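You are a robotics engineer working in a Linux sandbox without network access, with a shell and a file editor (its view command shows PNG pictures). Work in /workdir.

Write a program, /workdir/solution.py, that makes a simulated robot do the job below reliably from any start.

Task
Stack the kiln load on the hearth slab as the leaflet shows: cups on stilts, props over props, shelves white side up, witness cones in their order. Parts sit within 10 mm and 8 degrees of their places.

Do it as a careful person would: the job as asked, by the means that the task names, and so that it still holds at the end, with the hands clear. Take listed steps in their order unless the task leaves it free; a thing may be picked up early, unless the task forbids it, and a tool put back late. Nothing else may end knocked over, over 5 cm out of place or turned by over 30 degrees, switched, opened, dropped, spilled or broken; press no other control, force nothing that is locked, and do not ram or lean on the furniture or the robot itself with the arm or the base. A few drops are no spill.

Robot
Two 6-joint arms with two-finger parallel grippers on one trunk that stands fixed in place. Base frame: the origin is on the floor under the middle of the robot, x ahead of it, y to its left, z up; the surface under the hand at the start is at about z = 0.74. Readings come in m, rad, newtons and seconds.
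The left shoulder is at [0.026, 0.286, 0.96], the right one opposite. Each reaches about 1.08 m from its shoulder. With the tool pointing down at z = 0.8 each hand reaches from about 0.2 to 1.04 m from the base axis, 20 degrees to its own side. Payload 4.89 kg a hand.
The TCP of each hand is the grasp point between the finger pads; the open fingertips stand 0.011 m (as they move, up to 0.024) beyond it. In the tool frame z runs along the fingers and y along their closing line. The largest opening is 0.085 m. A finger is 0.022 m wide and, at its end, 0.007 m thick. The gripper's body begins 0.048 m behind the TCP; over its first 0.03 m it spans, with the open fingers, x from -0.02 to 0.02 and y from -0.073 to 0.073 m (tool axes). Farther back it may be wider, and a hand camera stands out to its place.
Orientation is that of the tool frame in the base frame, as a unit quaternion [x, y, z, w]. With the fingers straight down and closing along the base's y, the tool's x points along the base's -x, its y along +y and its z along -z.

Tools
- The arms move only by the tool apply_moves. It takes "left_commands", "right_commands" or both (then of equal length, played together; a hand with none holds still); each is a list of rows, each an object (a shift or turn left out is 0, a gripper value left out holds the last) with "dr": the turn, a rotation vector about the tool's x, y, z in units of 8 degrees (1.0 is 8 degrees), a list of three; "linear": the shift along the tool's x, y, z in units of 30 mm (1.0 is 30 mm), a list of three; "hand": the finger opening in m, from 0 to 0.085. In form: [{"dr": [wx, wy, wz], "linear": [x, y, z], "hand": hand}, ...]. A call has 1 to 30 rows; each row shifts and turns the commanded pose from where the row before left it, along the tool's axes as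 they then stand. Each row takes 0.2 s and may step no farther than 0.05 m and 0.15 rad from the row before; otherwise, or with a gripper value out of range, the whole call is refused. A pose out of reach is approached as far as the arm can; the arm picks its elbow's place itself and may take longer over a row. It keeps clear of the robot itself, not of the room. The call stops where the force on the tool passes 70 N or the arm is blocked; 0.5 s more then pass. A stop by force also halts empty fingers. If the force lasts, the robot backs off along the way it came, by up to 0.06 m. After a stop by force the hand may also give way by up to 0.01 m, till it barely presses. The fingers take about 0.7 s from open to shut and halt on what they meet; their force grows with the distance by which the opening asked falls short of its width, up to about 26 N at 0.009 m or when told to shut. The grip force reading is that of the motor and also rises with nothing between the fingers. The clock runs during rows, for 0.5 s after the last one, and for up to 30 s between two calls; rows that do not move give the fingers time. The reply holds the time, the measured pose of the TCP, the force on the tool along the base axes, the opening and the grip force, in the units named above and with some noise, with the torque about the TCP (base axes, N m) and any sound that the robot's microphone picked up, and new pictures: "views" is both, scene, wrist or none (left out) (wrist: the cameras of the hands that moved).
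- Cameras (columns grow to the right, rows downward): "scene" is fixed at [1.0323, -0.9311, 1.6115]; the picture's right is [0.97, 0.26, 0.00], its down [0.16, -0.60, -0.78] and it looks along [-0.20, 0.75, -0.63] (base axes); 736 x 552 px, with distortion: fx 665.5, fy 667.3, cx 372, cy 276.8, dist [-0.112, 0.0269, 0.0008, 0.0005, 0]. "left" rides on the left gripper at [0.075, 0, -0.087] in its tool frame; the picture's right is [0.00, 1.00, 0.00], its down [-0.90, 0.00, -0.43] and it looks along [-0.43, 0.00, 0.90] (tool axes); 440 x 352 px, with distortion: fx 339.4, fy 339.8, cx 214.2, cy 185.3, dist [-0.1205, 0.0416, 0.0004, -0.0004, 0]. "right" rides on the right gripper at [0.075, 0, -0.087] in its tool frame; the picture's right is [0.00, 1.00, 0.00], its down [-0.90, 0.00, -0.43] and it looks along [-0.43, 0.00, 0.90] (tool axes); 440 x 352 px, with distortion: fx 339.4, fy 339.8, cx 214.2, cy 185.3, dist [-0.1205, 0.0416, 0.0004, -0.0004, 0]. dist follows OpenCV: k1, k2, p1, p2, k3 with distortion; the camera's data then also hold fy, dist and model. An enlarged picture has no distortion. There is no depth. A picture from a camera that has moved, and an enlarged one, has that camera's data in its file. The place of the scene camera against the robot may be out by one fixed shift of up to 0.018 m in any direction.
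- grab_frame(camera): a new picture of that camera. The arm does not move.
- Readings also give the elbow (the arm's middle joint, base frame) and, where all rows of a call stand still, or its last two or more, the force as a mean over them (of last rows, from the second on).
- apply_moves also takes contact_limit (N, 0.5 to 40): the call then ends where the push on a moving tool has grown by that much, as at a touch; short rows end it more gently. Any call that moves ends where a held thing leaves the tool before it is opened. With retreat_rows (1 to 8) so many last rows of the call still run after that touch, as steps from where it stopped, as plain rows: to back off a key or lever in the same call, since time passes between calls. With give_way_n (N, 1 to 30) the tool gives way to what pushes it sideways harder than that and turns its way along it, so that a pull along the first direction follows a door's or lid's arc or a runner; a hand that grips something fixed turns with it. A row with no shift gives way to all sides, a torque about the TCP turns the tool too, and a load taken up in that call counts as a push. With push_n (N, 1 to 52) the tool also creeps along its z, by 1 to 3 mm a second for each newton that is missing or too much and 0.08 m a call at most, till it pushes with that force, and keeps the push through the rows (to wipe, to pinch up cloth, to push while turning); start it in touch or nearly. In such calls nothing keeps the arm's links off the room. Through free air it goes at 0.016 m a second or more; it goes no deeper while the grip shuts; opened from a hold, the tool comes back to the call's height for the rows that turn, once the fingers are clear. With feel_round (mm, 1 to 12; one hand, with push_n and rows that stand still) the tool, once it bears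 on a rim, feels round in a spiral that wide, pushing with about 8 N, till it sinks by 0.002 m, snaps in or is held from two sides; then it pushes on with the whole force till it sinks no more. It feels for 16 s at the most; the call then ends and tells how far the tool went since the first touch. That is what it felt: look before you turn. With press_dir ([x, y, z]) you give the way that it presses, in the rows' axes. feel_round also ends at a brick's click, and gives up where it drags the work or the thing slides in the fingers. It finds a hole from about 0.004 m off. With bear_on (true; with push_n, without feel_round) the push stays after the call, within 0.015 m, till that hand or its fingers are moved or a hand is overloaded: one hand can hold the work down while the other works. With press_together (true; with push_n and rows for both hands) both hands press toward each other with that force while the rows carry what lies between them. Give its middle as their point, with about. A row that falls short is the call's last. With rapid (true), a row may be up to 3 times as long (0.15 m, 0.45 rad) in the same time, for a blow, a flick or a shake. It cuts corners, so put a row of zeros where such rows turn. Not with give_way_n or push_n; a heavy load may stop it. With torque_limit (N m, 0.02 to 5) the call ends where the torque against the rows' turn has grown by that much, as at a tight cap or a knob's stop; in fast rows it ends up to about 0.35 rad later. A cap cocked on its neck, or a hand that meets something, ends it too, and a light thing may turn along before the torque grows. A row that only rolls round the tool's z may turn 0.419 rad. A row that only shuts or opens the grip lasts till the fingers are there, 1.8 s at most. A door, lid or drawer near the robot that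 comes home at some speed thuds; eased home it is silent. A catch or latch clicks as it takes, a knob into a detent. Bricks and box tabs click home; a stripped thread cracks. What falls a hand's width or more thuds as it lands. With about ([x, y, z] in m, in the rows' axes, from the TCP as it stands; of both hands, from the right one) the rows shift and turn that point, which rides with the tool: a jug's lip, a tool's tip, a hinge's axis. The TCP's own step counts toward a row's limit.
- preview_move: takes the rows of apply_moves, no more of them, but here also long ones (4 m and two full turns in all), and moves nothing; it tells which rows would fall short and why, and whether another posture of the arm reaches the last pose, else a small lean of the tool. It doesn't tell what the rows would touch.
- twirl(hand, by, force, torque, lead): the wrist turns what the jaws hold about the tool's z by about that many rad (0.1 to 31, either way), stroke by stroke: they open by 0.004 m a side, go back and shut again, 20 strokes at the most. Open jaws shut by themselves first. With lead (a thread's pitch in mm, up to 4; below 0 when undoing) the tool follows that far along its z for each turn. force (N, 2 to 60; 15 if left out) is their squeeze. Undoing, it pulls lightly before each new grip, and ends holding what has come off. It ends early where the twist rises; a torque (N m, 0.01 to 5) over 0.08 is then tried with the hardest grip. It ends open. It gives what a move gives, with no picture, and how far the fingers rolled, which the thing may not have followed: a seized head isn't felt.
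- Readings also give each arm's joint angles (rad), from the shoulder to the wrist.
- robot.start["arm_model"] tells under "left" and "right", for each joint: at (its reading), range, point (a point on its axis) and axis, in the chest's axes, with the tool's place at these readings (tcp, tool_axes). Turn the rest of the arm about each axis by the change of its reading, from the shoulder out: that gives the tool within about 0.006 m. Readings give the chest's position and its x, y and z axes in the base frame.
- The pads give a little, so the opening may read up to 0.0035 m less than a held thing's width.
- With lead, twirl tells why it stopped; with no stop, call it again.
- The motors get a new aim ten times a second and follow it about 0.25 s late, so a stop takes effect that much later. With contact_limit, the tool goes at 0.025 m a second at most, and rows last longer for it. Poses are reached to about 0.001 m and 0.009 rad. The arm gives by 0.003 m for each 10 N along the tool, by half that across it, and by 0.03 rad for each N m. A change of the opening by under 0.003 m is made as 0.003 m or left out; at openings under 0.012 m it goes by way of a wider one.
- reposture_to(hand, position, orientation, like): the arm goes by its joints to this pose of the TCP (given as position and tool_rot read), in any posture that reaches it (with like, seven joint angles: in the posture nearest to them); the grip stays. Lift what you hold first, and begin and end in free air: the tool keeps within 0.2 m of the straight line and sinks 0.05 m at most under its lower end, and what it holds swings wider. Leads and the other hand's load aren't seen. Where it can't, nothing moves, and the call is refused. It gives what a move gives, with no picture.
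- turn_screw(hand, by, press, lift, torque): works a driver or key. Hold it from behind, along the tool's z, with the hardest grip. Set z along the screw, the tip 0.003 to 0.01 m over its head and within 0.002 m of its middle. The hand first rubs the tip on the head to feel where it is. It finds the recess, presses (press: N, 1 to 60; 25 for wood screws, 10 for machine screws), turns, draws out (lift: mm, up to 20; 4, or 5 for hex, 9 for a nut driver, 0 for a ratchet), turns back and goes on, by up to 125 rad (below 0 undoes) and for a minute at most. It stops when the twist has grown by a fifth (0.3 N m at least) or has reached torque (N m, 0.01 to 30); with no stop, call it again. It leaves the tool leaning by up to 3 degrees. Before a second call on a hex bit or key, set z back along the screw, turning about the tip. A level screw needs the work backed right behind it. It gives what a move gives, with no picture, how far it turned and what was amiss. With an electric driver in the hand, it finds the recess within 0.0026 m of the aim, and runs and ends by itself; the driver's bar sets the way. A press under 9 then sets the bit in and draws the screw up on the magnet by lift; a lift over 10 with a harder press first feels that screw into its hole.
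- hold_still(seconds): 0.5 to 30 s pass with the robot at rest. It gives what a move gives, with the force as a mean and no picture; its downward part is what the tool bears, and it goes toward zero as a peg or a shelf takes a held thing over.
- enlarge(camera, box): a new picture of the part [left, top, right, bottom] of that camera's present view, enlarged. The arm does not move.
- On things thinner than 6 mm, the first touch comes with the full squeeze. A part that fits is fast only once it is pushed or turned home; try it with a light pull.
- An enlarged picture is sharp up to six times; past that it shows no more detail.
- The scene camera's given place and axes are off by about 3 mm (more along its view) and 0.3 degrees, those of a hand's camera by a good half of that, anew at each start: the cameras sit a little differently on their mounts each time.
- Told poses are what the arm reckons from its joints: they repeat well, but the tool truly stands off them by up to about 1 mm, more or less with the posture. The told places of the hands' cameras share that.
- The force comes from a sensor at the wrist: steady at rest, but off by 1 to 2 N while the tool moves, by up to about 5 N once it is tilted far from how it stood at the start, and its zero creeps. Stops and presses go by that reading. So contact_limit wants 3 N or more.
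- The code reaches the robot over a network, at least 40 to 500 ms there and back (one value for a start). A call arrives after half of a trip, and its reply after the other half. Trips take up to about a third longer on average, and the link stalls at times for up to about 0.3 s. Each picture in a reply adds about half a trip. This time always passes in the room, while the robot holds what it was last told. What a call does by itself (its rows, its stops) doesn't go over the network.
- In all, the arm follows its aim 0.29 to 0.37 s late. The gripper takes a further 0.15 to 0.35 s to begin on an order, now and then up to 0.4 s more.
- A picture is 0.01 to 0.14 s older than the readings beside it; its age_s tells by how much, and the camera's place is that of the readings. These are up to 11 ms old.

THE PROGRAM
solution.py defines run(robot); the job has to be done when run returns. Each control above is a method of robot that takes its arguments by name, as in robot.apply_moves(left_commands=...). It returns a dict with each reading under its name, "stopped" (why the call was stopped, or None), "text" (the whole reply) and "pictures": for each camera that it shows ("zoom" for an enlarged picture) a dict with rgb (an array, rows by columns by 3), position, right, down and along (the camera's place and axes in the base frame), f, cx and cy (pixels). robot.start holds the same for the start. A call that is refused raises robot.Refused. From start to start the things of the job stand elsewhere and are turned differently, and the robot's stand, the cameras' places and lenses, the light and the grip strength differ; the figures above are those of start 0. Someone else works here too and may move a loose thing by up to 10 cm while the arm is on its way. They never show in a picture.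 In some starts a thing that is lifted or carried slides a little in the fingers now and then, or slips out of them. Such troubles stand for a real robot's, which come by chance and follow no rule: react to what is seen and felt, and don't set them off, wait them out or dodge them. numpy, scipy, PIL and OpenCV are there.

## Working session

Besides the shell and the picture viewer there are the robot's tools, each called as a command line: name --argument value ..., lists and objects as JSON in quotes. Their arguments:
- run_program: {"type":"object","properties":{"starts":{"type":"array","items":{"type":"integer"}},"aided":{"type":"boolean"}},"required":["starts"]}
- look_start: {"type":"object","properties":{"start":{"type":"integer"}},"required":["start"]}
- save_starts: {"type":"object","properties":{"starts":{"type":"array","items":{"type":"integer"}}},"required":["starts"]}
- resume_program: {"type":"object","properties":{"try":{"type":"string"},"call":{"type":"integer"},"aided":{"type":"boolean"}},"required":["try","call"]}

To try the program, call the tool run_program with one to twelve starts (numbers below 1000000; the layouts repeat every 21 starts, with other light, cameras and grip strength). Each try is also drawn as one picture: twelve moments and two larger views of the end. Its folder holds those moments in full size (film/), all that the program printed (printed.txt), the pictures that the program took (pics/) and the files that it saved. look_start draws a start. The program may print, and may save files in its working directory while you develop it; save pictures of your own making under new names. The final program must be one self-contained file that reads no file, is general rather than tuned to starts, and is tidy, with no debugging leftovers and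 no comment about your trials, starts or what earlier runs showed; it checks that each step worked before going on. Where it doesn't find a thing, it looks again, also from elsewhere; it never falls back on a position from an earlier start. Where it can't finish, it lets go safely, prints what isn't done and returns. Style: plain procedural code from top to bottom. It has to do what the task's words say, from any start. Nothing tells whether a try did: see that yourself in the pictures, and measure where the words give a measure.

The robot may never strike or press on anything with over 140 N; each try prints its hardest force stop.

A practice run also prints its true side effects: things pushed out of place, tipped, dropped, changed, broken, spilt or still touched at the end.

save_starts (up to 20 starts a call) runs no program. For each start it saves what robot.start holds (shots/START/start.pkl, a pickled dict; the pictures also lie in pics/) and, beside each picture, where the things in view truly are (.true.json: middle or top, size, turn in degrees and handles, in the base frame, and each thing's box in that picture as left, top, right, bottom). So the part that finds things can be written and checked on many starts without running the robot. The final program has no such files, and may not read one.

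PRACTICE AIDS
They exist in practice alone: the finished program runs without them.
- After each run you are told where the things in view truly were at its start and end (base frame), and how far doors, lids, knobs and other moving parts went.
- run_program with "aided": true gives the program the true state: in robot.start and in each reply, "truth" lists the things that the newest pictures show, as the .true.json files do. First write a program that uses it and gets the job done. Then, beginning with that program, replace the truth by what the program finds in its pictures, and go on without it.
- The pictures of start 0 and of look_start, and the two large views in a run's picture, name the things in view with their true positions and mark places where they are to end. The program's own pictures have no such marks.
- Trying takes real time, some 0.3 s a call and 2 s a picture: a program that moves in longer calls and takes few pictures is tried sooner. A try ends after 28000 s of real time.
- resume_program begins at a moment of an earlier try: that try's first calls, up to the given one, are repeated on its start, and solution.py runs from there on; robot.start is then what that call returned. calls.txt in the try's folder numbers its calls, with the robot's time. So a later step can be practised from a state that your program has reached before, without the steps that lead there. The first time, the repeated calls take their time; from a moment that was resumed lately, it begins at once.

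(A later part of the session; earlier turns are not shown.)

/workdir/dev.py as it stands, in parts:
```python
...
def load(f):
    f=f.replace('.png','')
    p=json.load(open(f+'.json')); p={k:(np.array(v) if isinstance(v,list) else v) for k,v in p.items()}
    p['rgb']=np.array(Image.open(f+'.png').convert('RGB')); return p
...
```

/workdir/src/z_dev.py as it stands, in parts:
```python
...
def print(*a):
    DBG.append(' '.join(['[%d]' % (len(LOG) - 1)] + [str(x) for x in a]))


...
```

run_program --starts '[175,176,177,178,179,180,181,182,183,184,185,186]'

```text
start 175: the program ran to its end; ended at 774 s after 282 calls; force stops 0; side effects: none; picture: runs/046_start175/film.png
truly, at the start (base frame, m): hearth slab middle [0.806, 0.028, 0.755], turned -45.0 degrees; tall kiln prop middle [0.695, 0.103, 0.772], turned -145.0 degrees; short kiln prop middle [0.723, -0.079, 0.765], turned -160.0 degrees; tall kiln prop middle [0.52, 0.138, 0.772], turned 48.0 degrees; short kiln prop middle [0.624, 0.024, 0.765], turned -161.0 degrees; tall kiln prop middle [0.636, 0.257, 0.772], turned 30.0 degrees; short kiln prop middle [0.767, 0.186, 0.765], turned -90.0 degrees; kiln stilt middle [0.591, 0.087, 0.746], turned 65.0 degrees; chalky espresso cup middle [0.59, 0.188, 0.761], turned 118.0 degrees; kiln stilt middle [0.712, 0.384, 0.746], turned 121.0 degrees; chalky espresso cup middle [0.636, -0.076, 0.761], turned -38.0 degrees; kiln shelf middle [1.002, -0.125, 0.826], turned 135.0 degrees; kiln shelf middle [1.033, -0.161, 0.826], turned 135.0 degrees; cone holder middle [0.672, -0.152, 0.746], turned -136.0 degrees; witness cone middle [0.949, -0.248, 0.76], turned 109.0 degrees; witness cone middle [0.728, 0.161, 0.76], turned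 89.0 degrees
truly, at the end (base frame, m): hearth slab middle [0.806, 0.028, 0.755], turned -45.0 degrees; tall kiln prop middle [0.806, -0.057, 0.802], turned -176.0 degrees; short kiln prop middle [0.806, -0.055, 0.869], turned -159.0 degrees; tall kiln prop middle [0.72, 0.028, 0.802], turned 42.0 degrees; short kiln prop middle [0.721, 0.028, 0.869], turned -93.0 degrees; kiln stilt middle [0.84, 0.004, 0.776], turned 76.0 degrees; chalky espresso cup middle [0.84, 0.005, 0.804], turned 29.0 degrees; kiln shelf middle [0.805, 0.029, 0.839], turned -135.0 degrees; kiln shelf middle [0.805, 0.028, 0.898], turned -135.0 degrees; cone holder middle [0.795, 0.022, 0.85], turned -44.0 degrees; witness cone middle [0.793, 0.023, 0.868], turned 75.0 degrees; witness cone middle [0.816, 0.005, 0.868], turned -44.0 degrees; terracotta salt dish middle [0.799, 0.021, 0.914], turned -134.0 degrees
The load is stacked.

start 176: the program ran to its end; ended at 775 s after 277 calls; force stops 0; side effects: none; picture: runs/046_start176/film.png
truly, at the start (base frame, m): hearth slab middle [0.815, 0.066, 0.755], turned -43.0 degrees; tall kiln prop middle [0.695, -0.019, 0.772], turned -31.0 degrees; short kiln prop middle [0.685, 0.213, 0.765], turned 16.0 degrees; tall kiln prop middle [0.641, 0.184, 0.772], turned -143.0 degrees; short kiln prop middle [0.609, 0.266, 0.765], turned 43.0 degrees; tall kiln prop middle [0.575, 0.137, 0.772], turned 61.0 degrees; short kiln prop middle [0.709, 0.289, 0.765], turned 82.0 degrees; kiln stilt middle [0.484, 0.009, 0.746], turned -141.0 degrees; chalky espresso cup middle [0.631, 0.078, 0.761], turned 132.0 degrees; kiln stilt middle [0.749, 0.372, 0.746], turned -68.0 degrees; chalky espresso cup middle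 [0.559, 0.044, 0.761], turned 23.0 degrees; kiln shelf middle [1.024, -0.115, 0.826], turned 135.0 degrees; kiln shelf middle [1.058, -0.148, 0.826], turned 135.0 degrees; cone holder middle [0.589, -0.063, 0.746], turned -128.0 degrees; witness cone middle [0.902, -0.046, 0.76], turned -109.0 degrees; witness cone middle [0.777, -0.177, 0.76], turned -137.0 degrees
truly, at the end (base frame, m): hearth slab middle [0.815, 0.066, 0.755], turned -43.0 degrees; tall kiln prop middle [0.73, 0.062, 0.802], turned -35.0 degrees; short kiln prop middle [0.73, 0.063, 0.869], turned 17.0 degrees; short kiln prop middle [0.818, -0.019, 0.869], turned 38.0 degrees; tall kiln prop middle [0.817, -0.019, 0.802], turned 50.0 degrees; kiln stilt middle [0.788, 0.101, 0.776], turned -45.0 degrees; chalky espresso cup middle [0.788, 0.101, 0.804], turned 129.0 degrees; kiln shelf middle [0.815, 0.066, 0.839], turned -132.0 degrees; kiln shelf middle [0.815, 0.066, 0.898], turned -133.0 degrees; cone holder middle [0.806, 0.057, 0.85], turned -41.0 degrees; witness cone middle [0.808, 0.059, 0.868], turned -41.0 degrees; witness cone middle [0.827, 0.037, 0.868], turned -162.0 degrees; terracotta salt dish middle [0.808, 0.059, 0.914], turned 28.0 degrees
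The load is stacked.

start 177: the program ran to its end; ended at 915 s after 310 calls; force stops 0; side effects: none; picture: runs/046_start177/film.png
truly, at the start (base frame, m): hearth slab middle [0.775, 0.064, 0.755], turned -43.0 degrees; tall kiln prop middle [0.62, 0.163, 0.772], turned -143.0 degrees; short kiln prop middle [0.588, 0.292, 0.765], turned -40.0 degrees; tall kiln prop middle [0.719, 0.344, 0.772], turned -106.0 degrees; short kiln prop middle [0.419, 0.052, 0.765], turned 72.0 degrees; tall kiln prop middle [0.688, 0.19, 0.772], turned -83.0 degrees; short kiln prop middle [0.666, 0.372, 0.765], turned -44.0 degrees; kiln stilt middle [0.521, 0.106, 0.746], turned -119.0 degrees; chalky espresso cup middle [0.636, -0.011, 0.761], turned 37.0 degrees; kiln stilt middle [0.711, -0.083, 0.746], turned -86.0 degrees; chalky espresso cup middle [0.473, 0.188, 0.761], turned -147.0 degrees; kiln shelf middle [1.014, -0.116, 0.826], turned 0.0 degrees; kiln shelf middle [1.049, -0.15, 0.826], turned 0.0 degrees; cone holder middle [0.638, -0.126, 0.746], turned -92.0 degrees; witness cone middle [0.898, -0.14, 0.76], turned -95.0 degrees; witness cone middle [0.886, -0.045, 0.76], turned 80.0 degrees
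truly, at the end (base frame, m): hearth slab middle [0.775, 0.064, 0.755], turned -43.0 degrees; tall kiln prop middle [0.776, -0.022, 0.802], turned -104.0 degrees; short kiln prop middle [0.777, -0.022, 0.869], turned 69.0 degrees; tall kiln prop middle [0.689, 0.059, 0.802], turned -85.0 degrees; short kiln prop middle [0.69, 0.06, 0.869], turned -40.0 degrees; kiln stilt middle [0.811, 0.039, 0.776], turned -44.0 degrees; kiln stilt middle [0.749, 0.097, 0.776], turned -165.0 degrees; chalky espresso cup middle [0.81, 0.038, 0.804], turned -151.0 degrees; kiln shelf middle [0.775, 0.063, 0.839], turned -133.0 degrees; kiln shelf middle [0.775, 0.062, 0.898], turned -133.0 degrees; cone holder middle [0.767, 0.054, 0.85], turned -42.0 degrees; witness cone middle [0.769, 0.056, 0.868], turned -42.0 degrees; witness cone middle [0.788, 0.034, 0.868], turned -162.0 degrees; terracotta salt dish middle [0.768, 0.055, 0.914], turned 98.0 degrees
Trouble: the cone does not go into its socket
The load is stacked.

start 178: the program ran to its end; ended at 741 s after 271 calls; force stops 0; side effects: none; picture: runs/046_start178/film.png
truly, at the start (base frame, m): hearth slab middle [0.796, 0.033, 0.755], turned -50.0 degrees; tall kiln prop middle [0.628, 0.132, 0.772], turned -115.0 degrees; short kiln prop middle [0.692, 0.163, 0.765], turned 148.0 degrees; tall kiln prop middle [0.683, 0.221, 0.772], turned 37.0 degrees; short kiln prop middle [0.475, 0.08, 0.765], turned -61.0 degrees; tall kiln prop middle [0.723, 0.316, 0.772], turned 152.0 degrees; short kiln prop middle [0.558, 0.129, 0.765], turned 19.0 degrees; kiln stilt middle [0.65, -0.02, 0.746], turned 18.0 degrees; chalky espresso cup middle [0.538, -0.022, 0.761], turned 79.0 degrees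; kiln stilt middle [0.604, 0.218, 0.746], turned 169.0 degrees; chalky espresso cup middle [0.633, 0.35, 0.761], turned 163.0 degrees; kiln shelf middle [0.942, -0.061, 0.826], turned 135.0 degrees; kiln shelf middle [0.97, -0.099, 0.826], turned 135.0 degrees; cone holder middle [0.735, -0.245, 0.746], turned 88.0 degrees; witness cone middle [0.623, -0.117, 0.76], turned -129.0 degrees; witness cone middle [0.649, -0.141, 0.76], turned 179.0 degrees
truly, at the end (base frame, m): hearth slab middle [0.796, 0.033, 0.755], turned -50.0 degrees; tall kiln prop middle [0.789, -0.051, 0.802], turned -123.0 degrees; short kiln prop middle [0.789, -0.051, 0.869], turned 144.0 degrees; tall kiln prop middle [0.711, 0.039, 0.802], turned 37.0 degrees; short kiln prop middle [0.713, 0.039, 0.869], turned 27.0 degrees; kiln stilt middle [0.831, 0.004, 0.776], turned 70.0 degrees; chalky espresso cup middle [0.829, 0.004, 0.804], turned 164.0 degrees; kiln shelf middle [0.796, 0.032, 0.839], turned -140.0 degrees; kiln shelf middle [0.796, 0.034, 0.898], turned -139.0 degrees; cone holder middle [0.789, 0.024, 0.85], turned -48.0 degrees; witness cone middle [0.788, 0.026, 0.868], turned 72.0 degrees; witness cone middle [0.805, 0.005, 0.868], turned 73.0 degrees; terracotta salt dish middle [0.788, 0.027, 0.914], turned 57.0 degrees
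The load is stacked.

start 179: the program ran to its end; ended at 817 s after 292 calls; force stops 0; side effects: none; picture: runs/046_start179/film.png
truly, at the start (base frame, m): hearth slab middle [0.82, 0.04, 0.755], turned -44.0 degrees; tall kiln prop middle [0.75, 0.187, 0.772], turned 94.0 degrees; short kiln prop middle [0.651, 0.085, 0.765], turned 141.0 degrees; tall kiln prop middle [0.959, -0.031, 0.772], turned 12.0 degrees; short kiln prop middle [0.519, 0.068, 0.765], turned -23.0 degrees; tall kiln prop middle [0.616, 0.193, 0.772], turned 121.0 degrees; short kiln prop middle [0.558, -0.092, 0.765], turned 164.0 degrees; kiln stilt middle [0.425, 0.06, 0.746], turned -68.0 degrees; chalky espresso cup middle [0.717, -0.187, 0.761], turned -113.0 degrees; kiln stilt middle [0.722, 0.3, 0.746], turned 180.0 degrees; chalky espresso cup middle [0.688, 0.381, 0.761], turned 89.0 degrees; kiln shelf middle [0.99, -0.146, 0.826], turned 135.0 degrees; kiln shelf middle [1.027, -0.177, 0.826], turned 135.0 degrees; cone holder middle [0.626, -0.016, 0.746], turned -38.0 degrees; witness cone middle [0.67, -0.075, 0.76], turned -82.0 degrees; witness cone middle [0.876, -0.3, 0.76], turned -102.0 degrees
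truly, at the end (base frame, m): hearth slab middle [0.82, 0.04, 0.755], turned -44.0 degrees; tall kiln prop middle [0.821, -0.046, 0.802], turned 109.0 degrees; short kiln prop middle [0.736, 0.039, 0.869], turned 106.0 degrees; short kiln prop middle [0.822, -0.043, 0.869], turned -55.0 degrees; tall kiln prop middle [0.735, 0.04, 0.802], turned 117.0 degrees; kiln stilt middle [0.856, 0.014, 0.776], turned -164.0 degrees; chalky espresso cup middle [0.855, 0.013, 0.804], turned 95.0 degrees; kiln shelf middle [0.819, 0.04, 0.839], turned -134.0 degrees; kiln shelf middle [0.82, 0.041, 0.898], turned -134.0 degrees; cone holder middle [0.813, 0.029, 0.85], turned -45.0 degrees; witness cone middle [0.832, 0.008, 0.868], turned -165.0 degrees; terracotta salt dish middle [0.814, 0.032, 0.914], turned 45.0 degrees
Trouble: the fingers missed the first stilt
Trouble: the first stilt is not where it was
The load is stacked.

start 180: the program ran to its end; ended at 821 s after 272 calls; force stops 0; side effects: none; picture: runs/046_start180/film.png
truly, at the start (base frame, m): hearth slab middle [0.795, 0.059, 0.755], turned -31.0 degrees; tall kiln prop middle [0.734, 0.32, 0.772], turned 137.0 degrees; short kiln prop middle [0.462, 0.157, 0.765], turned -154.0 degrees; tall kiln prop middle [0.588, 0.143, 0.772], turned -44.0 degrees; short kiln prop middle [0.611, 0.255, 0.765], turned -170.0 degrees; tall kiln prop middle [0.735, 0.398, 0.772], turned -28.0 degrees; short kiln prop middle [0.611, 0.337, 0.765], turned -93.0 degrees; kiln stilt middle [0.583, 0.206, 0.746], turned 49.0 degrees; chalky espresso cup middle [0.557, -0.057, 0.761], turned 158.0 degrees; kiln stilt middle [0.504, 0.067, 0.746], turned -1.0 degrees; chalky espresso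 cup middle [0.68, -0.105, 0.761], turned 28.0 degrees; kiln shelf middle [1.022, -0.139, 0.826], turned 0.0 degrees; kiln shelf middle [1.054, -0.175, 0.826], turned 0.0 degrees; cone holder middle [0.748, -0.319, 0.746], turned 38.0 degrees; witness cone middle [0.886, -0.106, 0.76], turned 93.0 degrees; witness cone middle [0.606, -0.165, 0.76], turned 150.0 degrees
truly, at the end (base frame, m): hearth slab middle [0.795, 0.059, 0.755], turned -31.0 degrees; tall kiln prop middle [0.712, 0.04, 0.802], turned -41.0 degrees; short kiln prop middle [0.713, 0.039, 0.869], turned -174.0 degrees; tall kiln prop middle [0.813, -0.024, 0.802], turned -30.0 degrees; short kiln prop middle [0.814, -0.024, 0.869], turned -97.0 degrees; kiln stilt middle [0.762, 0.089, 0.776], turned 86.0 degrees; chalky espresso cup middle [0.76, 0.09, 0.804], turned 162.0 degrees; kiln stilt middle [0.837, 0.044, 0.776], turned 89.0 degrees; chalky espresso cup middle [0.833, 0.045, 0.804], turned 109.0 degrees; kiln shelf middle [0.795, 0.06, 0.839], turned -121.0 degrees; kiln shelf middle [0.797, 0.059, 0.898], turned -121.0 degrees; cone holder middle [0.79, 0.051, 0.85], turned -32.0 degrees; witness cone middle [0.792, 0.053, 0.868], turned -33.0 degrees; witness cone middle [0.814, 0.034, 0.868], turned -151.0 degrees; terracotta salt dish middle [0.79, 0.051, 0.914], turned 79.0 degrees
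The load is stacked.

start 181: the program ran to its end; ended at 790 s after 275 calls; force stops 0; side effects: none; picture: runs/046_start181/film.png
truly, at the start (base frame, m): hearth slab middle [0.803, 0.032, 0.755], turned -45.0 degrees; tall kiln prop middle [0.667, -0.008, 0.772], turned -81.0 degrees; short kiln prop middle [0.521, 0.012, 0.765], turned 91.0 degrees; tall kiln prop middle [0.703, 0.26, 0.772], turned -110.0 degrees; short kiln prop middle [0.511, 0.181, 0.765], turned 31.0 degrees; tall kiln prop middle [0.596, 0.085, 0.772], turned 26.0 degrees; short kiln prop middle [0.663, 0.308, 0.765], turned 74.0 degrees; kiln stilt middle [0.569, -0.053, 0.746], turned 179.0 degrees; chalky espresso cup middle [0.626, -0.103, 0.761], turned -22.0 degrees; kiln stilt middle [0.667, 0.128, 0.746], turned 13.0 degrees; chalky espresso cup middle [0.488, -0.078, 0.761], turned 114.0 degrees; kiln shelf middle [1.012, -0.15, 0.826], turned 0.0 degrees; kiln shelf middle [1.055, -0.173, 0.826], turned 0.0 degrees; cone holder middle [0.625, 0.202, 0.746], turned 175.0 degrees; witness cone middle [0.928, -0.072, 0.76], turned -43.0 degrees; witness cone middle [0.804, -0.275, 0.76], turned -136.0 degrees
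truly, at the end (base frame, m): hearth slab middle [0.803, 0.032, 0.755], turned -45.0 degrees; tall kiln prop middle [0.801, -0.054, 0.802], turned -78.0 degrees; short kiln prop middle [0.716, 0.034, 0.869], turned 32.0 degrees; tall kiln prop middle [0.716, 0.032, 0.802], turned -9.0 degrees; short kiln prop middle [0.801, -0.053, 0.869], turned 78.0 degrees; kiln stilt middle [0.837, 0.006, 0.776], turned -43.0 degrees; chalky espresso cup middle [0.837, 0.007, 0.804], turned -164.0 degrees; kiln shelf middle [0.801, 0.033, 0.839], turned -135.0 degrees; kiln shelf middle [0.801, 0.033, 0.898], turned -135.0 degrees; cone holder middle [0.793, 0.027, 0.85], turned -45.0 degrees; witness cone middle [0.795, 0.029, 0.868], turned -45.0 degrees; witness cone middle [0.814, 0.009, 0.868], turned -46.0 degrees; terracotta salt dish middle [0.794, 0.023, 0.914], turned -22.0 degrees
Trouble: a move was stopped: stopped in row 6 (right hand): the held thing left the tool; the commanded pose is now the measured one
The load is stacked.

start 182: the program ran to its end; ended at 770 s after 282 calls; force stops 0; side effects: none; picture: runs/046_start182/film.png
truly, at the start (base frame, m): hearth slab middle [0.806, 0.028, 0.755], turned -45.0 degrees; tall kiln prop middle [0.667, -0.028, 0.772], turned -44.0 degrees; short kiln prop middle [0.748, 0.305, 0.765], turned 108.0 degrees; tall kiln prop middle [0.7, 0.238, 0.772], turned -103.0 degrees; short kiln prop middle [0.481, 0.144, 0.765], turned -165.0 degrees; tall kiln prop middle [0.508, 0.185, 0.772], turned -43.0 degrees; short kiln prop middle [0.68, 0.177, 0.765], turned 148.0 degrees; kiln stilt middle [0.654, -0.113, 0.746], turned 68.0 degrees; chalky espresso cup middle [0.614, 0.193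, 0.761], turned -143.0 degrees; kiln stilt middle [0.579, -0.078, 0.746], turned 135.0 degrees; chalky espresso cup middle [0.635, 0.11, 0.761], turned 43.0 degrees; kiln shelf middle [1.006, -0.155, 0.826], turned 135.0 degrees; kiln shelf middle [1.037, -0.192, 0.826], turned 135.0 degrees; cone holder middle [0.725, -0.092, 0.746], turned -54.0 degrees; witness cone middle [0.62, -0.153, 0.76], turned -129.0 degrees; witness cone middle [0.674, -0.163, 0.76], turned 15.0 degrees
truly, at the end (base frame, m): hearth slab middle [0.806, 0.028, 0.755], turned -45.0 degrees; tall kiln prop middle [0.805, -0.056, 0.802], turned -33.0 degrees; short kiln prop middle [0.804, -0.057, 0.869], turned 110.0 degrees; tall kiln prop middle [0.722, 0.029, 0.802], turned -42.0 degrees; short kiln prop middle [0.722, 0.029, 0.869], turned 138.0 degrees; chalky espresso cup middle [0.782, 0.065, 0.804], turned -145.0 degrees; kiln shelf middle [0.805, 0.028, 0.839], turned -135.0 degrees; kiln shelf middle [0.805, 0.028, 0.898], turned -135.0 degrees; cone holder middle [0.797, 0.022, 0.85], turned -44.0 degrees; witness cone middle [0.797, 0.02, 0.868], turned -164.0 degrees; witness cone middle [0.817, 0.001, 0.868], turned -164.0 degrees; terracotta salt dish middle [0.798, 0.021, 0.914], turned -34.0 degrees
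The load is stacked.

start 183: the program ran to its end; ended at 987 s after 306 calls; force stops 0; side effects: none; picture: runs/046_start183/film.png
truly, at the start (base frame, m): hearth slab middle [0.807, 0.013, 0.755], turned -45.0 degrees; tall kiln prop middle [0.633, -0.116, 0.772], turned 50.0 degrees; short kiln prop middle [0.739, -0.163, 0.765], turned 155.0 degrees; tall kiln prop middle [0.552, 0.259, 0.772], turned 50.0 degrees; short kiln prop middle [0.646, 0.138, 0.765], turned 107.0 degrees; tall kiln prop middle [0.583, 0.125, 0.772], turned 9.0 degrees; short kiln prop middle [0.618, 0.294, 0.765], turned 143.0 degrees; kiln stilt middle [0.76, 0.159, 0.746], turned -167.0 degrees; chalky espresso cup middle [0.508, 0.085, 0.761], turned -14.0 degrees; kiln stilt middle [0.573, 0.047, 0.746], turned 57.0 degrees; chalky espresso cup middle [0.703, 0.421, 0.761], turned 154.0 degrees; kiln shelf middle [1.022, -0.121, 0.826], turned 135.0 degrees; kiln shelf middle [1.053, -0.157, 0.826], turned 135.0 degrees; cone holder middle [0.603, -0.042, 0.746], turned 103.0 degrees; witness cone middle [0.939, -0.186, 0.76], turned 128.0 degrees; witness cone middle [0.87, -0.332, 0.76], turned 178.0 degrees
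truly, at the end (base frame, m): hearth slab middle [0.807, 0.013, 0.755], turned -45.0 degrees; tall kiln prop middle [0.721, 0.012, 0.802], turned 53.0 degrees; short kiln prop middle [0.721, 0.014, 0.869], turned -128.0 degrees; tall kiln prop middle [0.806, -0.07, 0.802], turned 47.0 degrees; short kiln prop middle [0.805, -0.072, 0.869], turned 138.0 degrees; kiln stilt middle [0.842, -0.013, 0.776], turned 78.0 degrees; chalky espresso cup middle [0.84, -0.012, 0.804], turned 150.0 degrees; kiln shelf middle [0.806, 0.014, 0.839], turned -135.0 degrees; kiln shelf middle [0.805, 0.014, 0.898], turned -135.0 degrees; cone holder middle [0.796, 0.004, 0.85], turned -45.0 degrees; witness cone middle [0.793, 0.005, 0.868], turned 75.0 degrees; witness cone middle [0.816, -0.017, 0.868], turned -165.0 degrees; terracotta salt dish middle [0.799, 0.006, 0.914], turned -20.0 degrees
Trouble: a move was stopped: stopped in row 9 (right hand): the held thing left the tool; the commanded pose is now the measured one
Trouble: the second short prop is not where it was
Trouble: the dish has moved
The load is stacked.

start 184: the program ran to its end; ended at 800 s after 283 calls; force stops 0; side effects: none; picture: runs/046_start184/film.png
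truly, at the start (base frame, m): hearth slab middle [0.751, 0.006, 0.755], turned -135.0 degrees; tall kiln prop middle [0.627, 0.302, 0.772], turned 139.0 degrees; short kiln prop middle [0.659, 0.367, 0.765], turned -138.0 degrees; tall kiln prop middle [0.776, 0.377, 0.772], turned 140.0 degrees; short kiln prop middle [0.619, 0.071, 0.765], turned -124.0 degrees; tall kiln prop middle [0.644, 0.252, 0.772], turned -113.0 degrees; short kiln prop middle [0.492, 0.117, 0.765], turned 101.0 degrees; kiln stilt middle [0.612, 0.195, 0.746], turned 149.0 degrees; chalky espresso cup middle [0.542, -0.099, 0.761], turned 33.0 degrees; kiln stilt middle [0.593, 0.128, 0.746], turned -61.0 degrees; chalky espresso cup middle [0.713, 0.203, 0.761], turned -152.0 degrees; kiln shelf middle [1.032, -0.14, 0.826], turned 0.0 degrees; kiln shelf middle [1.056, -0.181, 0.826], turned 0.0 degrees; cone holder middle [0.702, -0.214, 0.746], turned -42.0 degrees; witness cone middle [0.817, -0.212, 0.76], turned 38.0 degrees; witness cone middle [0.761, -0.152, 0.76], turned 71.0 degrees
truly, at the end (base frame, m): hearth slab middle [0.751, 0.006, 0.755], turned -135.0 degrees; tall kiln prop middle [0.665, 0.008, 0.802], turned 118.0 degrees; short kiln prop middle [0.665, 0.007, 0.869], turned -136.0 degrees; tall kiln prop middle [0.752, 0.091, 0.802], turned 96.0 degrees; short kiln prop middle [0.793, -0.036, 0.869], turned -118.0 degrees; tall kiln prop middle [0.794, -0.036, 0.802], turned -77.0 degrees; short kiln prop middle [0.752, 0.091, 0.869], turned 97.0 degrees; kiln stilt middle [0.727, -0.03, 0.776], turned -16.0 degrees; chalky espresso cup middle [0.726, -0.03, 0.804], turned -157.0 degrees; kiln shelf middle [0.752, 0.005, 0.839], turned -136.0 degrees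; kiln shelf middle [0.751, 0.006, 0.898], turned -135.0 degrees; cone holder middle [0.745, 0.017, 0.85], turned -136.0 degrees; witness cone middle [0.726, 0.0, 0.868], turned -16.0 degrees; terracotta salt dish middle [0.744, 0.012, 0.914], turned 26.0 degrees
The load is stacked.

start 185: the program ran to its end; ended at 730 s after 265 calls; force stops 0; side effects: none; picture: runs/046_start185/film.png
truly, at the start (base frame, m): hearth slab middle [0.806, 0.029, 0.755], turned -45.0 degrees; tall kiln prop middle [0.631, -0.094, 0.772], turned -150.0 degrees; short kiln prop middle [0.682, 0.154, 0.765], turned 26.0 degrees; tall kiln prop middle [0.55, 0.219, 0.772], turned 169.0 degrees; short kiln prop middle [0.659, -0.022, 0.765], turned 59.0 degrees; tall kiln prop middle [0.777, 0.359, 0.772], turned -108.0 degrees; short kiln prop middle [0.647, 0.226, 0.765], turned 155.0 degrees; kiln stilt middle [0.566, -0.029, 0.746], turned 28.0 degrees; chalky espresso cup middle [0.6, 0.051, 0.761], turned 67.0 degrees; kiln stilt middle [0.488, 0.154, 0.746], turned 106.0 degrees; chalky espresso cup middle [0.674, 0.384, 0.761], turned 172.0 degrees; kiln shelf middle [0.976, -0.079, 0.826], turned 135.0 degrees; kiln shelf middle [1.0, -0.121, 0.826], turned 135.0 degrees; cone holder middle [0.703, -0.166, 0.746], turned 39.0 degrees; witness cone middle [0.812, -0.217, 0.76], turned -104.0 degrees; witness cone middle [0.496, 0.048, 0.76], turned -114.0 degrees
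truly, at the end (base frame, m): hearth slab middle [0.806, 0.029, 0.755], turned -45.0 degrees; short kiln prop middle [0.807, -0.055, 0.869], turned 24.0 degrees; tall kiln prop middle [0.805, -0.056, 0.802], turned 170.0 degrees; tall kiln prop middle [0.721, 0.03, 0.802], turned -107.0 degrees; short kiln prop middle [0.722, 0.028, 0.869], turned 155.0 degrees; chalky espresso cup middle [0.781, 0.066, 0.804], turned 64.0 degrees; kiln stilt middle [0.78, 0.066, 0.776], turned 74.0 degrees; kiln shelf middle [0.806, 0.028, 0.839], turned -135.0 degrees; kiln shelf middle [0.805, 0.029, 0.898], turned -135.0 degrees; cone holder middle [0.798, 0.022, 0.85], turned -45.0 degrees; witness cone middle [0.796, 0.024, 0.868], turned 75.0 degrees; witness cone middle [0.814, 0.004, 0.868], turned 75.0 degrees; terracotta salt dish middle [0.798, 0.021, 0.914], turned -125.0 degrees
The load is stacked.

start 186: the program ran to its end; ended at 767 s after 277 calls; force stops 0; side effects: none; picture: runs/046_start186/film.png
truly, at the start (base frame, m): hearth slab middle [0.848, -0.005, 0.755], turned -36.0 degrees; tall kiln prop middle [0.713, 0.177, 0.772], turned 155.0 degrees; short kiln prop middle [0.775, -0.125, 0.765], turned 138.0 degrees; tall kiln prop middle [0.759, 0.152, 0.772], turned 101.0 degrees; short kiln prop middle [0.804, 0.32, 0.765], turned 143.0 degrees; tall kiln prop middle [0.74, 0.083, 0.772], turned 117.0 degrees; short kiln prop middle [0.624, 0.015, 0.765], turned 160.0 degrees; kiln stilt middle [0.584, -0.061, 0.746], turned -137.0 degrees; chalky espresso cup middle [0.684, 0.309, 0.761], turned -24.0 degrees; kiln stilt middle [0.47, 0.129, 0.746], turned 140.0 degrees; chalky espresso cup middle [0.616, 0.205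, 0.761], turned -152.0 degrees; kiln shelf middle [1.051, -0.164, 0.826], turned 135.0 degrees; kiln shelf middle [1.093, -0.189, 0.826], turned 135.0 degrees; cone holder middle [0.816, -0.26, 0.746], turned -28.0 degrees; witness cone middle [0.782, -0.192, 0.76], turned 85.0 degrees; witness cone middle [0.686, -0.144, 0.76], turned 135.0 degrees
truly, at the end (base frame, m): hearth slab middle [0.848, -0.005, 0.755], turned -36.0 degrees; tall kiln prop middle [0.764, -0.019, 0.802], turned 151.0 degrees; short kiln prop middle [0.858, -0.09, 0.869], turned 136.0 degrees; tall kiln prop middle [0.861, -0.089, 0.802], turned 154.0 degrees; short kiln prop middle [0.763, -0.018, 0.869], turned 164.0 degrees; kiln stilt middle [0.887, -0.025, 0.776], turned -156.0 degrees; chalky espresso cup middle [0.886, -0.024, 0.804], turned -111.0 degrees; kiln shelf middle [0.849, -0.003, 0.839], turned -125.0 degrees; kiln shelf middle [0.849, -0.002, 0.898], turned -126.0 degrees; cone holder middle [0.841, -0.017, 0.85], turned -35.0 degrees; witness cone middle [0.842, -0.015, 0.868], turned -35.0 degrees; witness cone middle [0.864, -0.034, 0.868], turned -155.0 degrees; terracotta salt dish middle [0.841, -0.014, 0.914], turned 115.0 degrees
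Trouble: a move was stopped: stopped in row 6 (right hand): the held thing left the tool; the commanded pose is now the measured one
The load is stacked.
```

```bash
cd /workdir && ls runs/046_start175 runs/046_start175/film; cat > endview.py <<'E'
import sys,glob,cv2,json,numpy as np
rows=[]
D=sorted(glob.glob('/workdir/runs/%s_start*'%sys.argv[1]))
for d in D:
    F=sorted(glob.glob(d+'/pics/*_right.png'),key=lambda f:int(f.split('/')[-1].split('_')[0]))[-3:]
    ims=[cv2.imread(f)[20:330,70:370] for f in F]
    im=cv2.resize(np.hstack(ims),None,fx=0.7,fy=0.7,interpolation=cv2.INTER_AREA)
    cv2.putText(im,d.split('start')[-1],(4,18),0,0.6,(0,255,255),2); rows.append(im)
while len(rows)%2: rows.append(rows[0]*0)
cv2.imwrite('/workdir/tmp/m.png',np.vstack([np.hstack(rows[i:i+2]) for i in range(0,len(rows),2)]))
E
python3 endview.py 046
```

```text
runs/046_start175:
calls.txt
film
film.png
pics
printed.txt
solution.py

runs/046_start175/film:
00_0s.png
01_34s.png
02_62s.png
03_115s.png
04_147s.png
05_185s.png
06_248s.png
07_328s.png
08_413s.png
09_514s.png
10_636s.png
11_774s.png
```

View /workdir/tmp/m.png

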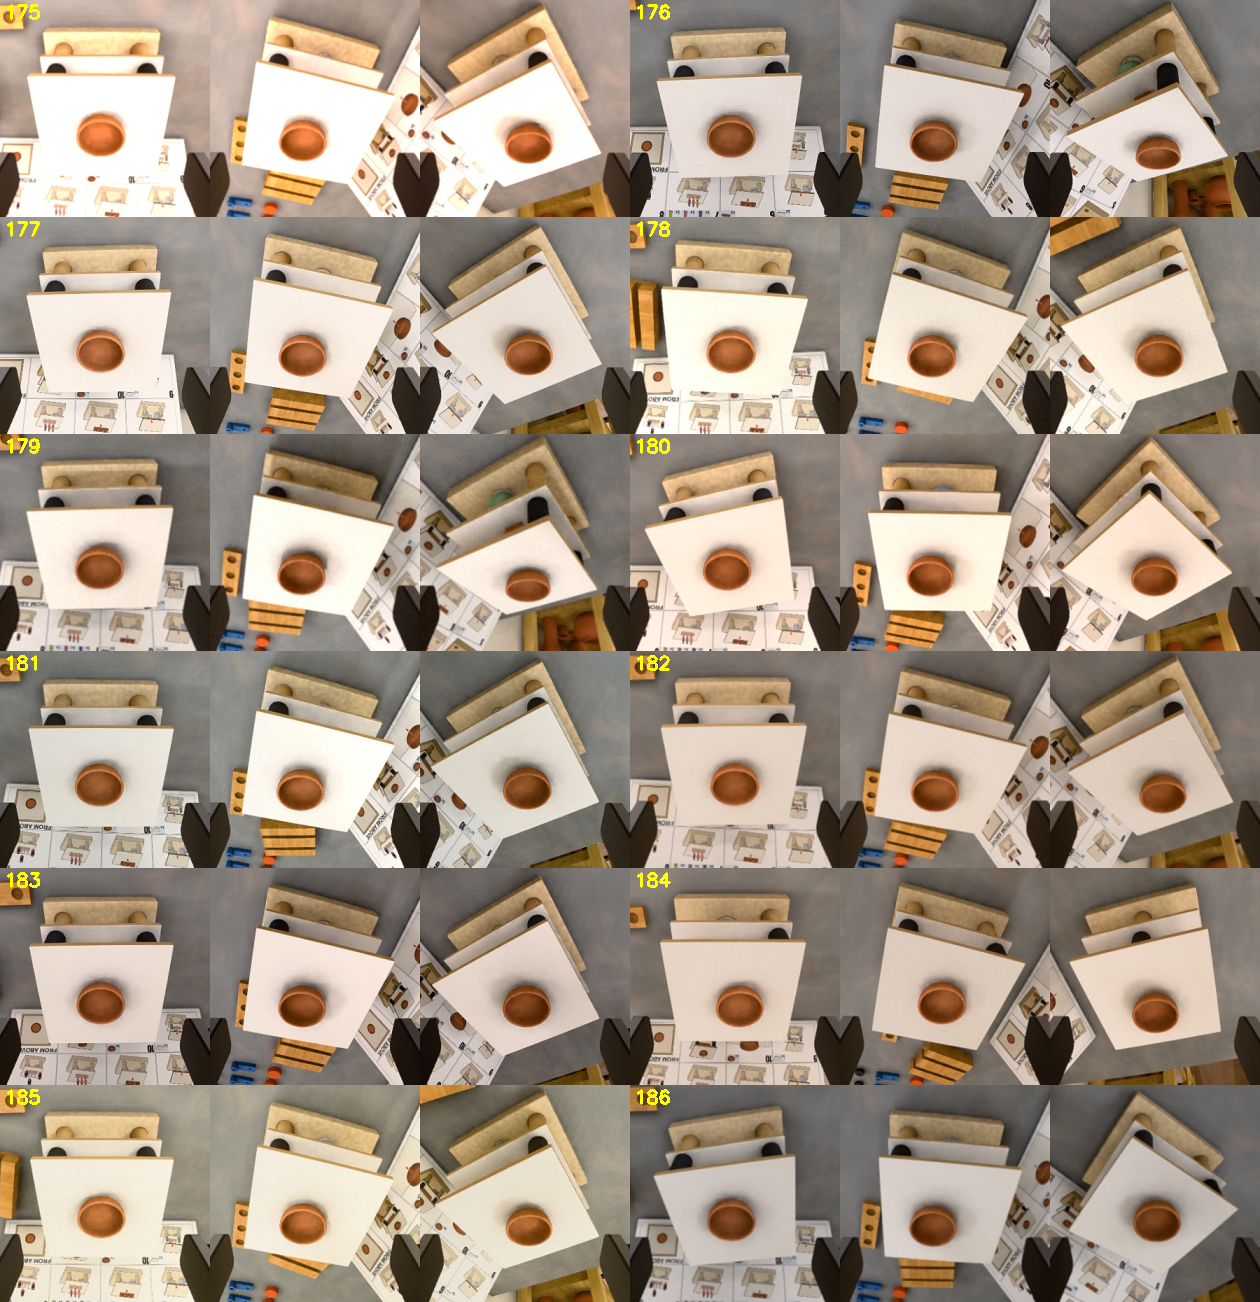

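```bash
cd /workdir && cat > midview.py <<'E'
import sys,glob,cv2,json,numpy as np
# the last overview of the load before each shelf goes on
rows=[]
for d in sorted(glob.glob('/workdir/runs/%s_start*'%sys.argv[1])):
    F=sorted(glob.glob(d+'/pics/*.png'),key=lambda f:int(f.split('/')[-1].split('_')[0]))
    J=[json.load(open(f[:-4]+'.json')) if 'scene' not in f else None for f in F]
    def far(i):
        j=J[i]
        return j is not None and 'right' in F[i].split('/')[-1] and j['position'][2]>1.07
    end=len(F)-1
    while not far(end): end-=1
    ref=np.array(J[end-2]['position'])
    G=[i for i in range(20,end-3) if far(i) and far(i+1) and np.linalg.norm(np.array(J[i]['position'])-ref)<0.02]
    lefts=[i for i in range(25,len(F)) if 'left' in F[i].split('/')[-1] and J[i]['position'][2]>1.0]
    pick=[]
    for l in lefts:
        g=[i for i in G if i<l]
        if g and g[-1] not in pick: pick.append(g[-1])
    pick=[pick[0],pick[-1]] if pick else G[:2]
    ims=[cv2.resize(cv2.imread(F[i])[70:250,120:310],None,fx=1.1,fy=1.1,interpolation=cv2.INTER_CUBIC) for i in pick]
    im=np.hstack(ims); cv2.putText(im,d.split('start')[-1],(4,18),0,0.6,(0,0,255),2); rows.append(im)
while len(rows)%3: rows.append(rows[0]*0)
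cv2.imwrite('/workdir/tmp/m2.png',np.vstack([np.hstack(rows[i:i+3]) for i in range(0,len(rows),3)]))
E
python3 midview.py 046
```

```text
(no output)
```

View /workdir/tmp/m2.png

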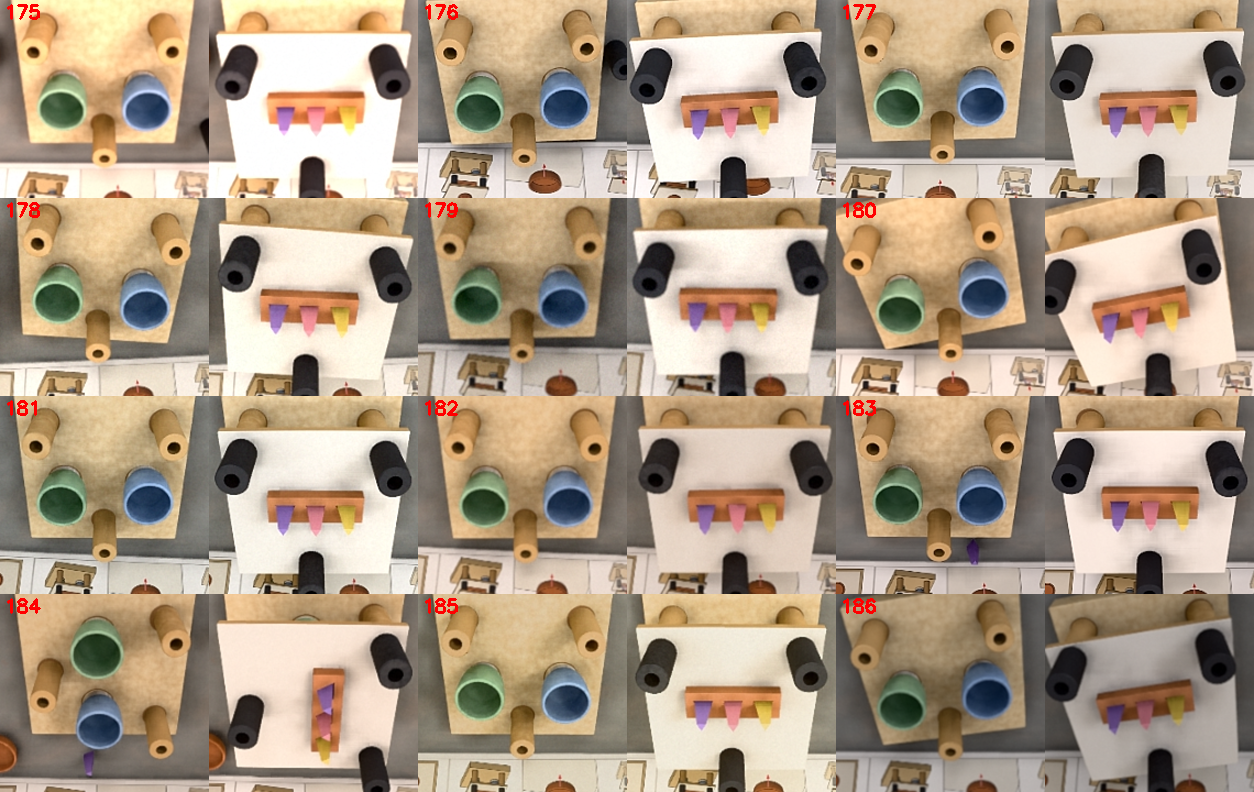

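```bash
cd /workdir && cat > meas.py <<'E'
import sys,numpy as np
# lines: start | slab x y yaw | kind x y z [yaw]; ...   (mm, degrees; kinds T S st cup sh h c d)
P=[(0,60.5),(-60,-60),(60,-60)];ST=[(-43.5,7.5),(43.5,7.5)]
G={'T':(P,802,0),'S':(P,869,0),'st':(ST,776,120),'cup':(ST,804,0),'s1':([(0,0)],839,90),'s2':([(0,0)],898,90),'h':([(0,-11.5)],850,360),'c':([(x,-11.5) for x in(-27,0,27)],868,120),'d':([(0,-10)],914,0)}
for l in sys.stdin:
    if not l.strip(): continue
    s,slab,rest=l.split('|'); x,y,a=map(float,slab.split()); c,n=np.cos(np.radians(a)),np.sin(np.radians(a)); worst=(0,''); wa=(0,''); N=0
    for it in rest.split(';'):
        k,*v=it.split(); v=list(map(float,v)); d=np.array([c*(v[0]-x)+n*(v[1]-y),-n*(v[0]-x)+c*(v[1]-y)]); spots,z,per=G[k]; N+=1
        e=np.hypot(min(np.linalg.norm(d-p) for p in spots),v[2]-z); worst=max(worst,(round(float(e),1),k))
        if per: wa=max(wa,(abs((v[3]-a+per/2)%per-per/2),k))
    print(s,N,'parts in view; worst',worst,'mm',wa,'deg')
E
python3 meas.py <<'E'
175|806 28 -45|T 806 -57 802;S 806 -55 869;T 720 28 802;S 721 28 869;st 840 4 776 76;cup 840 5 804;s1 805 29 839 -135;s2 805 28 898 -135;h 795 22 850 -44;c 793 23 868 75;c 816 5 868 -44;d 799 21 914
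176|815 66 -43|T 730 62 802;S 730 63 869;S 818 -19 869;T 817 -19 802;st 788 101 776 -45;cup 788 101 804;s1 815 66 839 -132;s2 815 66 898 -133;h 806 57 850 -41;c 808 59 868 -41;c 827 37 868 -162;d 808 59 914
177|775 64 -43|T 776 -22 802;S 777 -22 869;T 689 59 802;S 690 60 869;st 811 39 776 -44;st 749 97 776 -165;cup 810 38 804;s1 775 63 839 -133;s2 775 62 898 -133;h 767 54 850 -42;c 769 56 868 -42;c 788 34 868 -162;d 768 55 914
178|796 33 -50|T 789 -51 802;S 789 -51 869;T 711 39 802;S 713 39 869;st 831 4 776 70;cup 829 4 804;s1 796 32 839 -140;s2 796 34 898 -139;h 789 24 850 -48;c 788 26 868 72;c 805 5 868 73;d 788 27 914
179|820 40 -44|T 821 -46 802;S 736 39 869;S 822 -43 869;T 735 40 802;st 856 14 776 -164;cup 855 13 804;s1 819 40 839 -134;s2 820 41 898 -134;h 813 29 850 -45;c 832 8 868 -165;d 814 32 914
180|795 59 -31|T 712 40 802;S 713 39 869;T 813 -24 802;S 814 -24 869;st 762 89 776 86;cup 760 90 804;st 837 44 776 89;cup 833 45 804;s1 795 60 839 -121;s2 797 59 898 -121;h 790 51 850 -32;c 792 53 868 -33;c 814 34 868 -151;d 790 51 914
181|803 32 -45|T 801 -54 802;S 716 34 869;T 716 32 802;S 801 -53 869;st 837 6 776 -43;cup 837 7 804;s1 801 33 839 -135;s2 801 33 898 -135;h 793 27 850 -45;c 795 29 868 -45;c 814 9 868 -46;d 794 23 914
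182|806 28 -45|T 805 -56 802;S 804 -57 869;T 722 29 802;S 722 29 869;cup 782 65 804;s1 805 28 839 -135;s2 805 28 898 -135;h 797 22 850 -44;c 797 20 868 -164;c 817 1 868 -164;d 798 21 914
183|807 13 -45|T 721 12 802;S 721 14 869;T 806 -70 802;S 805 -72 869;st 842 -13 776 78;cup 840 -12 804;s1 806 14 839 -135;s2 805 14 898 -135;h 796 4 850 -45;c 793 5 868 75;c 816 -17 868 -165;d 799 6 914
184|751 6 -135|T 665 8 802;S 665 7 869;T 752 91 802;S 793 -36 869;T 794 -36 802;S 752 91 869;st 727 -30 776 -16;cup 726 -30 804;s1 752 5 839 -136;s2 751 6 898 -135;h 745 17 850 -136;c 726 0 868 -16;d 744 12 914
185|806 29 -45|S 807 -55 869;T 805 -56 802;T 721 30 802;S 722 28 869;cup 781 66 804;st 780 66 776 74;s1 806 28 839 -135;s2 805 29 898 -135;h 798 22 850 -45;c 796 24 868 75;c 814 4 868 75;d 798 21 914
186|848 -5 -36|T 764 -19 802;S 858 -90 869;T 861 -89 802;S 763 -18 869;st 887 -25 776 -156;cup 886 -24 804;s1 849 -3 839 -125;s2 849 -2 898 -126;h 841 -17 850 -35;c 842 -15 868 -35;c 864 -34 868 -155;d 841 -14 914
E
```

```text
175 12 parts in view; worst (5.8, 'c') mm (1.0, 'st') deg
176 12 parts in view; worst (2.2, 'c') mm (2.0, 'st') deg
177 13 parts in view; worst (3.4, 'c') mm (2.0, 'st') deg
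178 12 parts in view; worst (2.4, 'h') mm (3.0, 'c') deg
179 11 parts in view; worst (5.0, 'c') mm (1.0, 'h') deg
180 14 parts in view; worst (4.8, 'c') mm (3.0, 'st') deg
181 12 parts in view; worst (5.1, 'c') mm (2.0, 'st') deg
182 11 parts in view; worst (2.3, 'h') mm (1.0, 'h') deg
183 12 parts in view; worst (5.9, 'c') mm (3.0, 'st') deg
184 13 parts in view; worst (5.4, 'c') mm (1.0, 'st') deg
185 12 parts in view; worst (3.7, 'c') mm (1.0, 'st') deg
186 12 parts in view; worst (3.9, 'c') mm (1.0, 's1') deg
```

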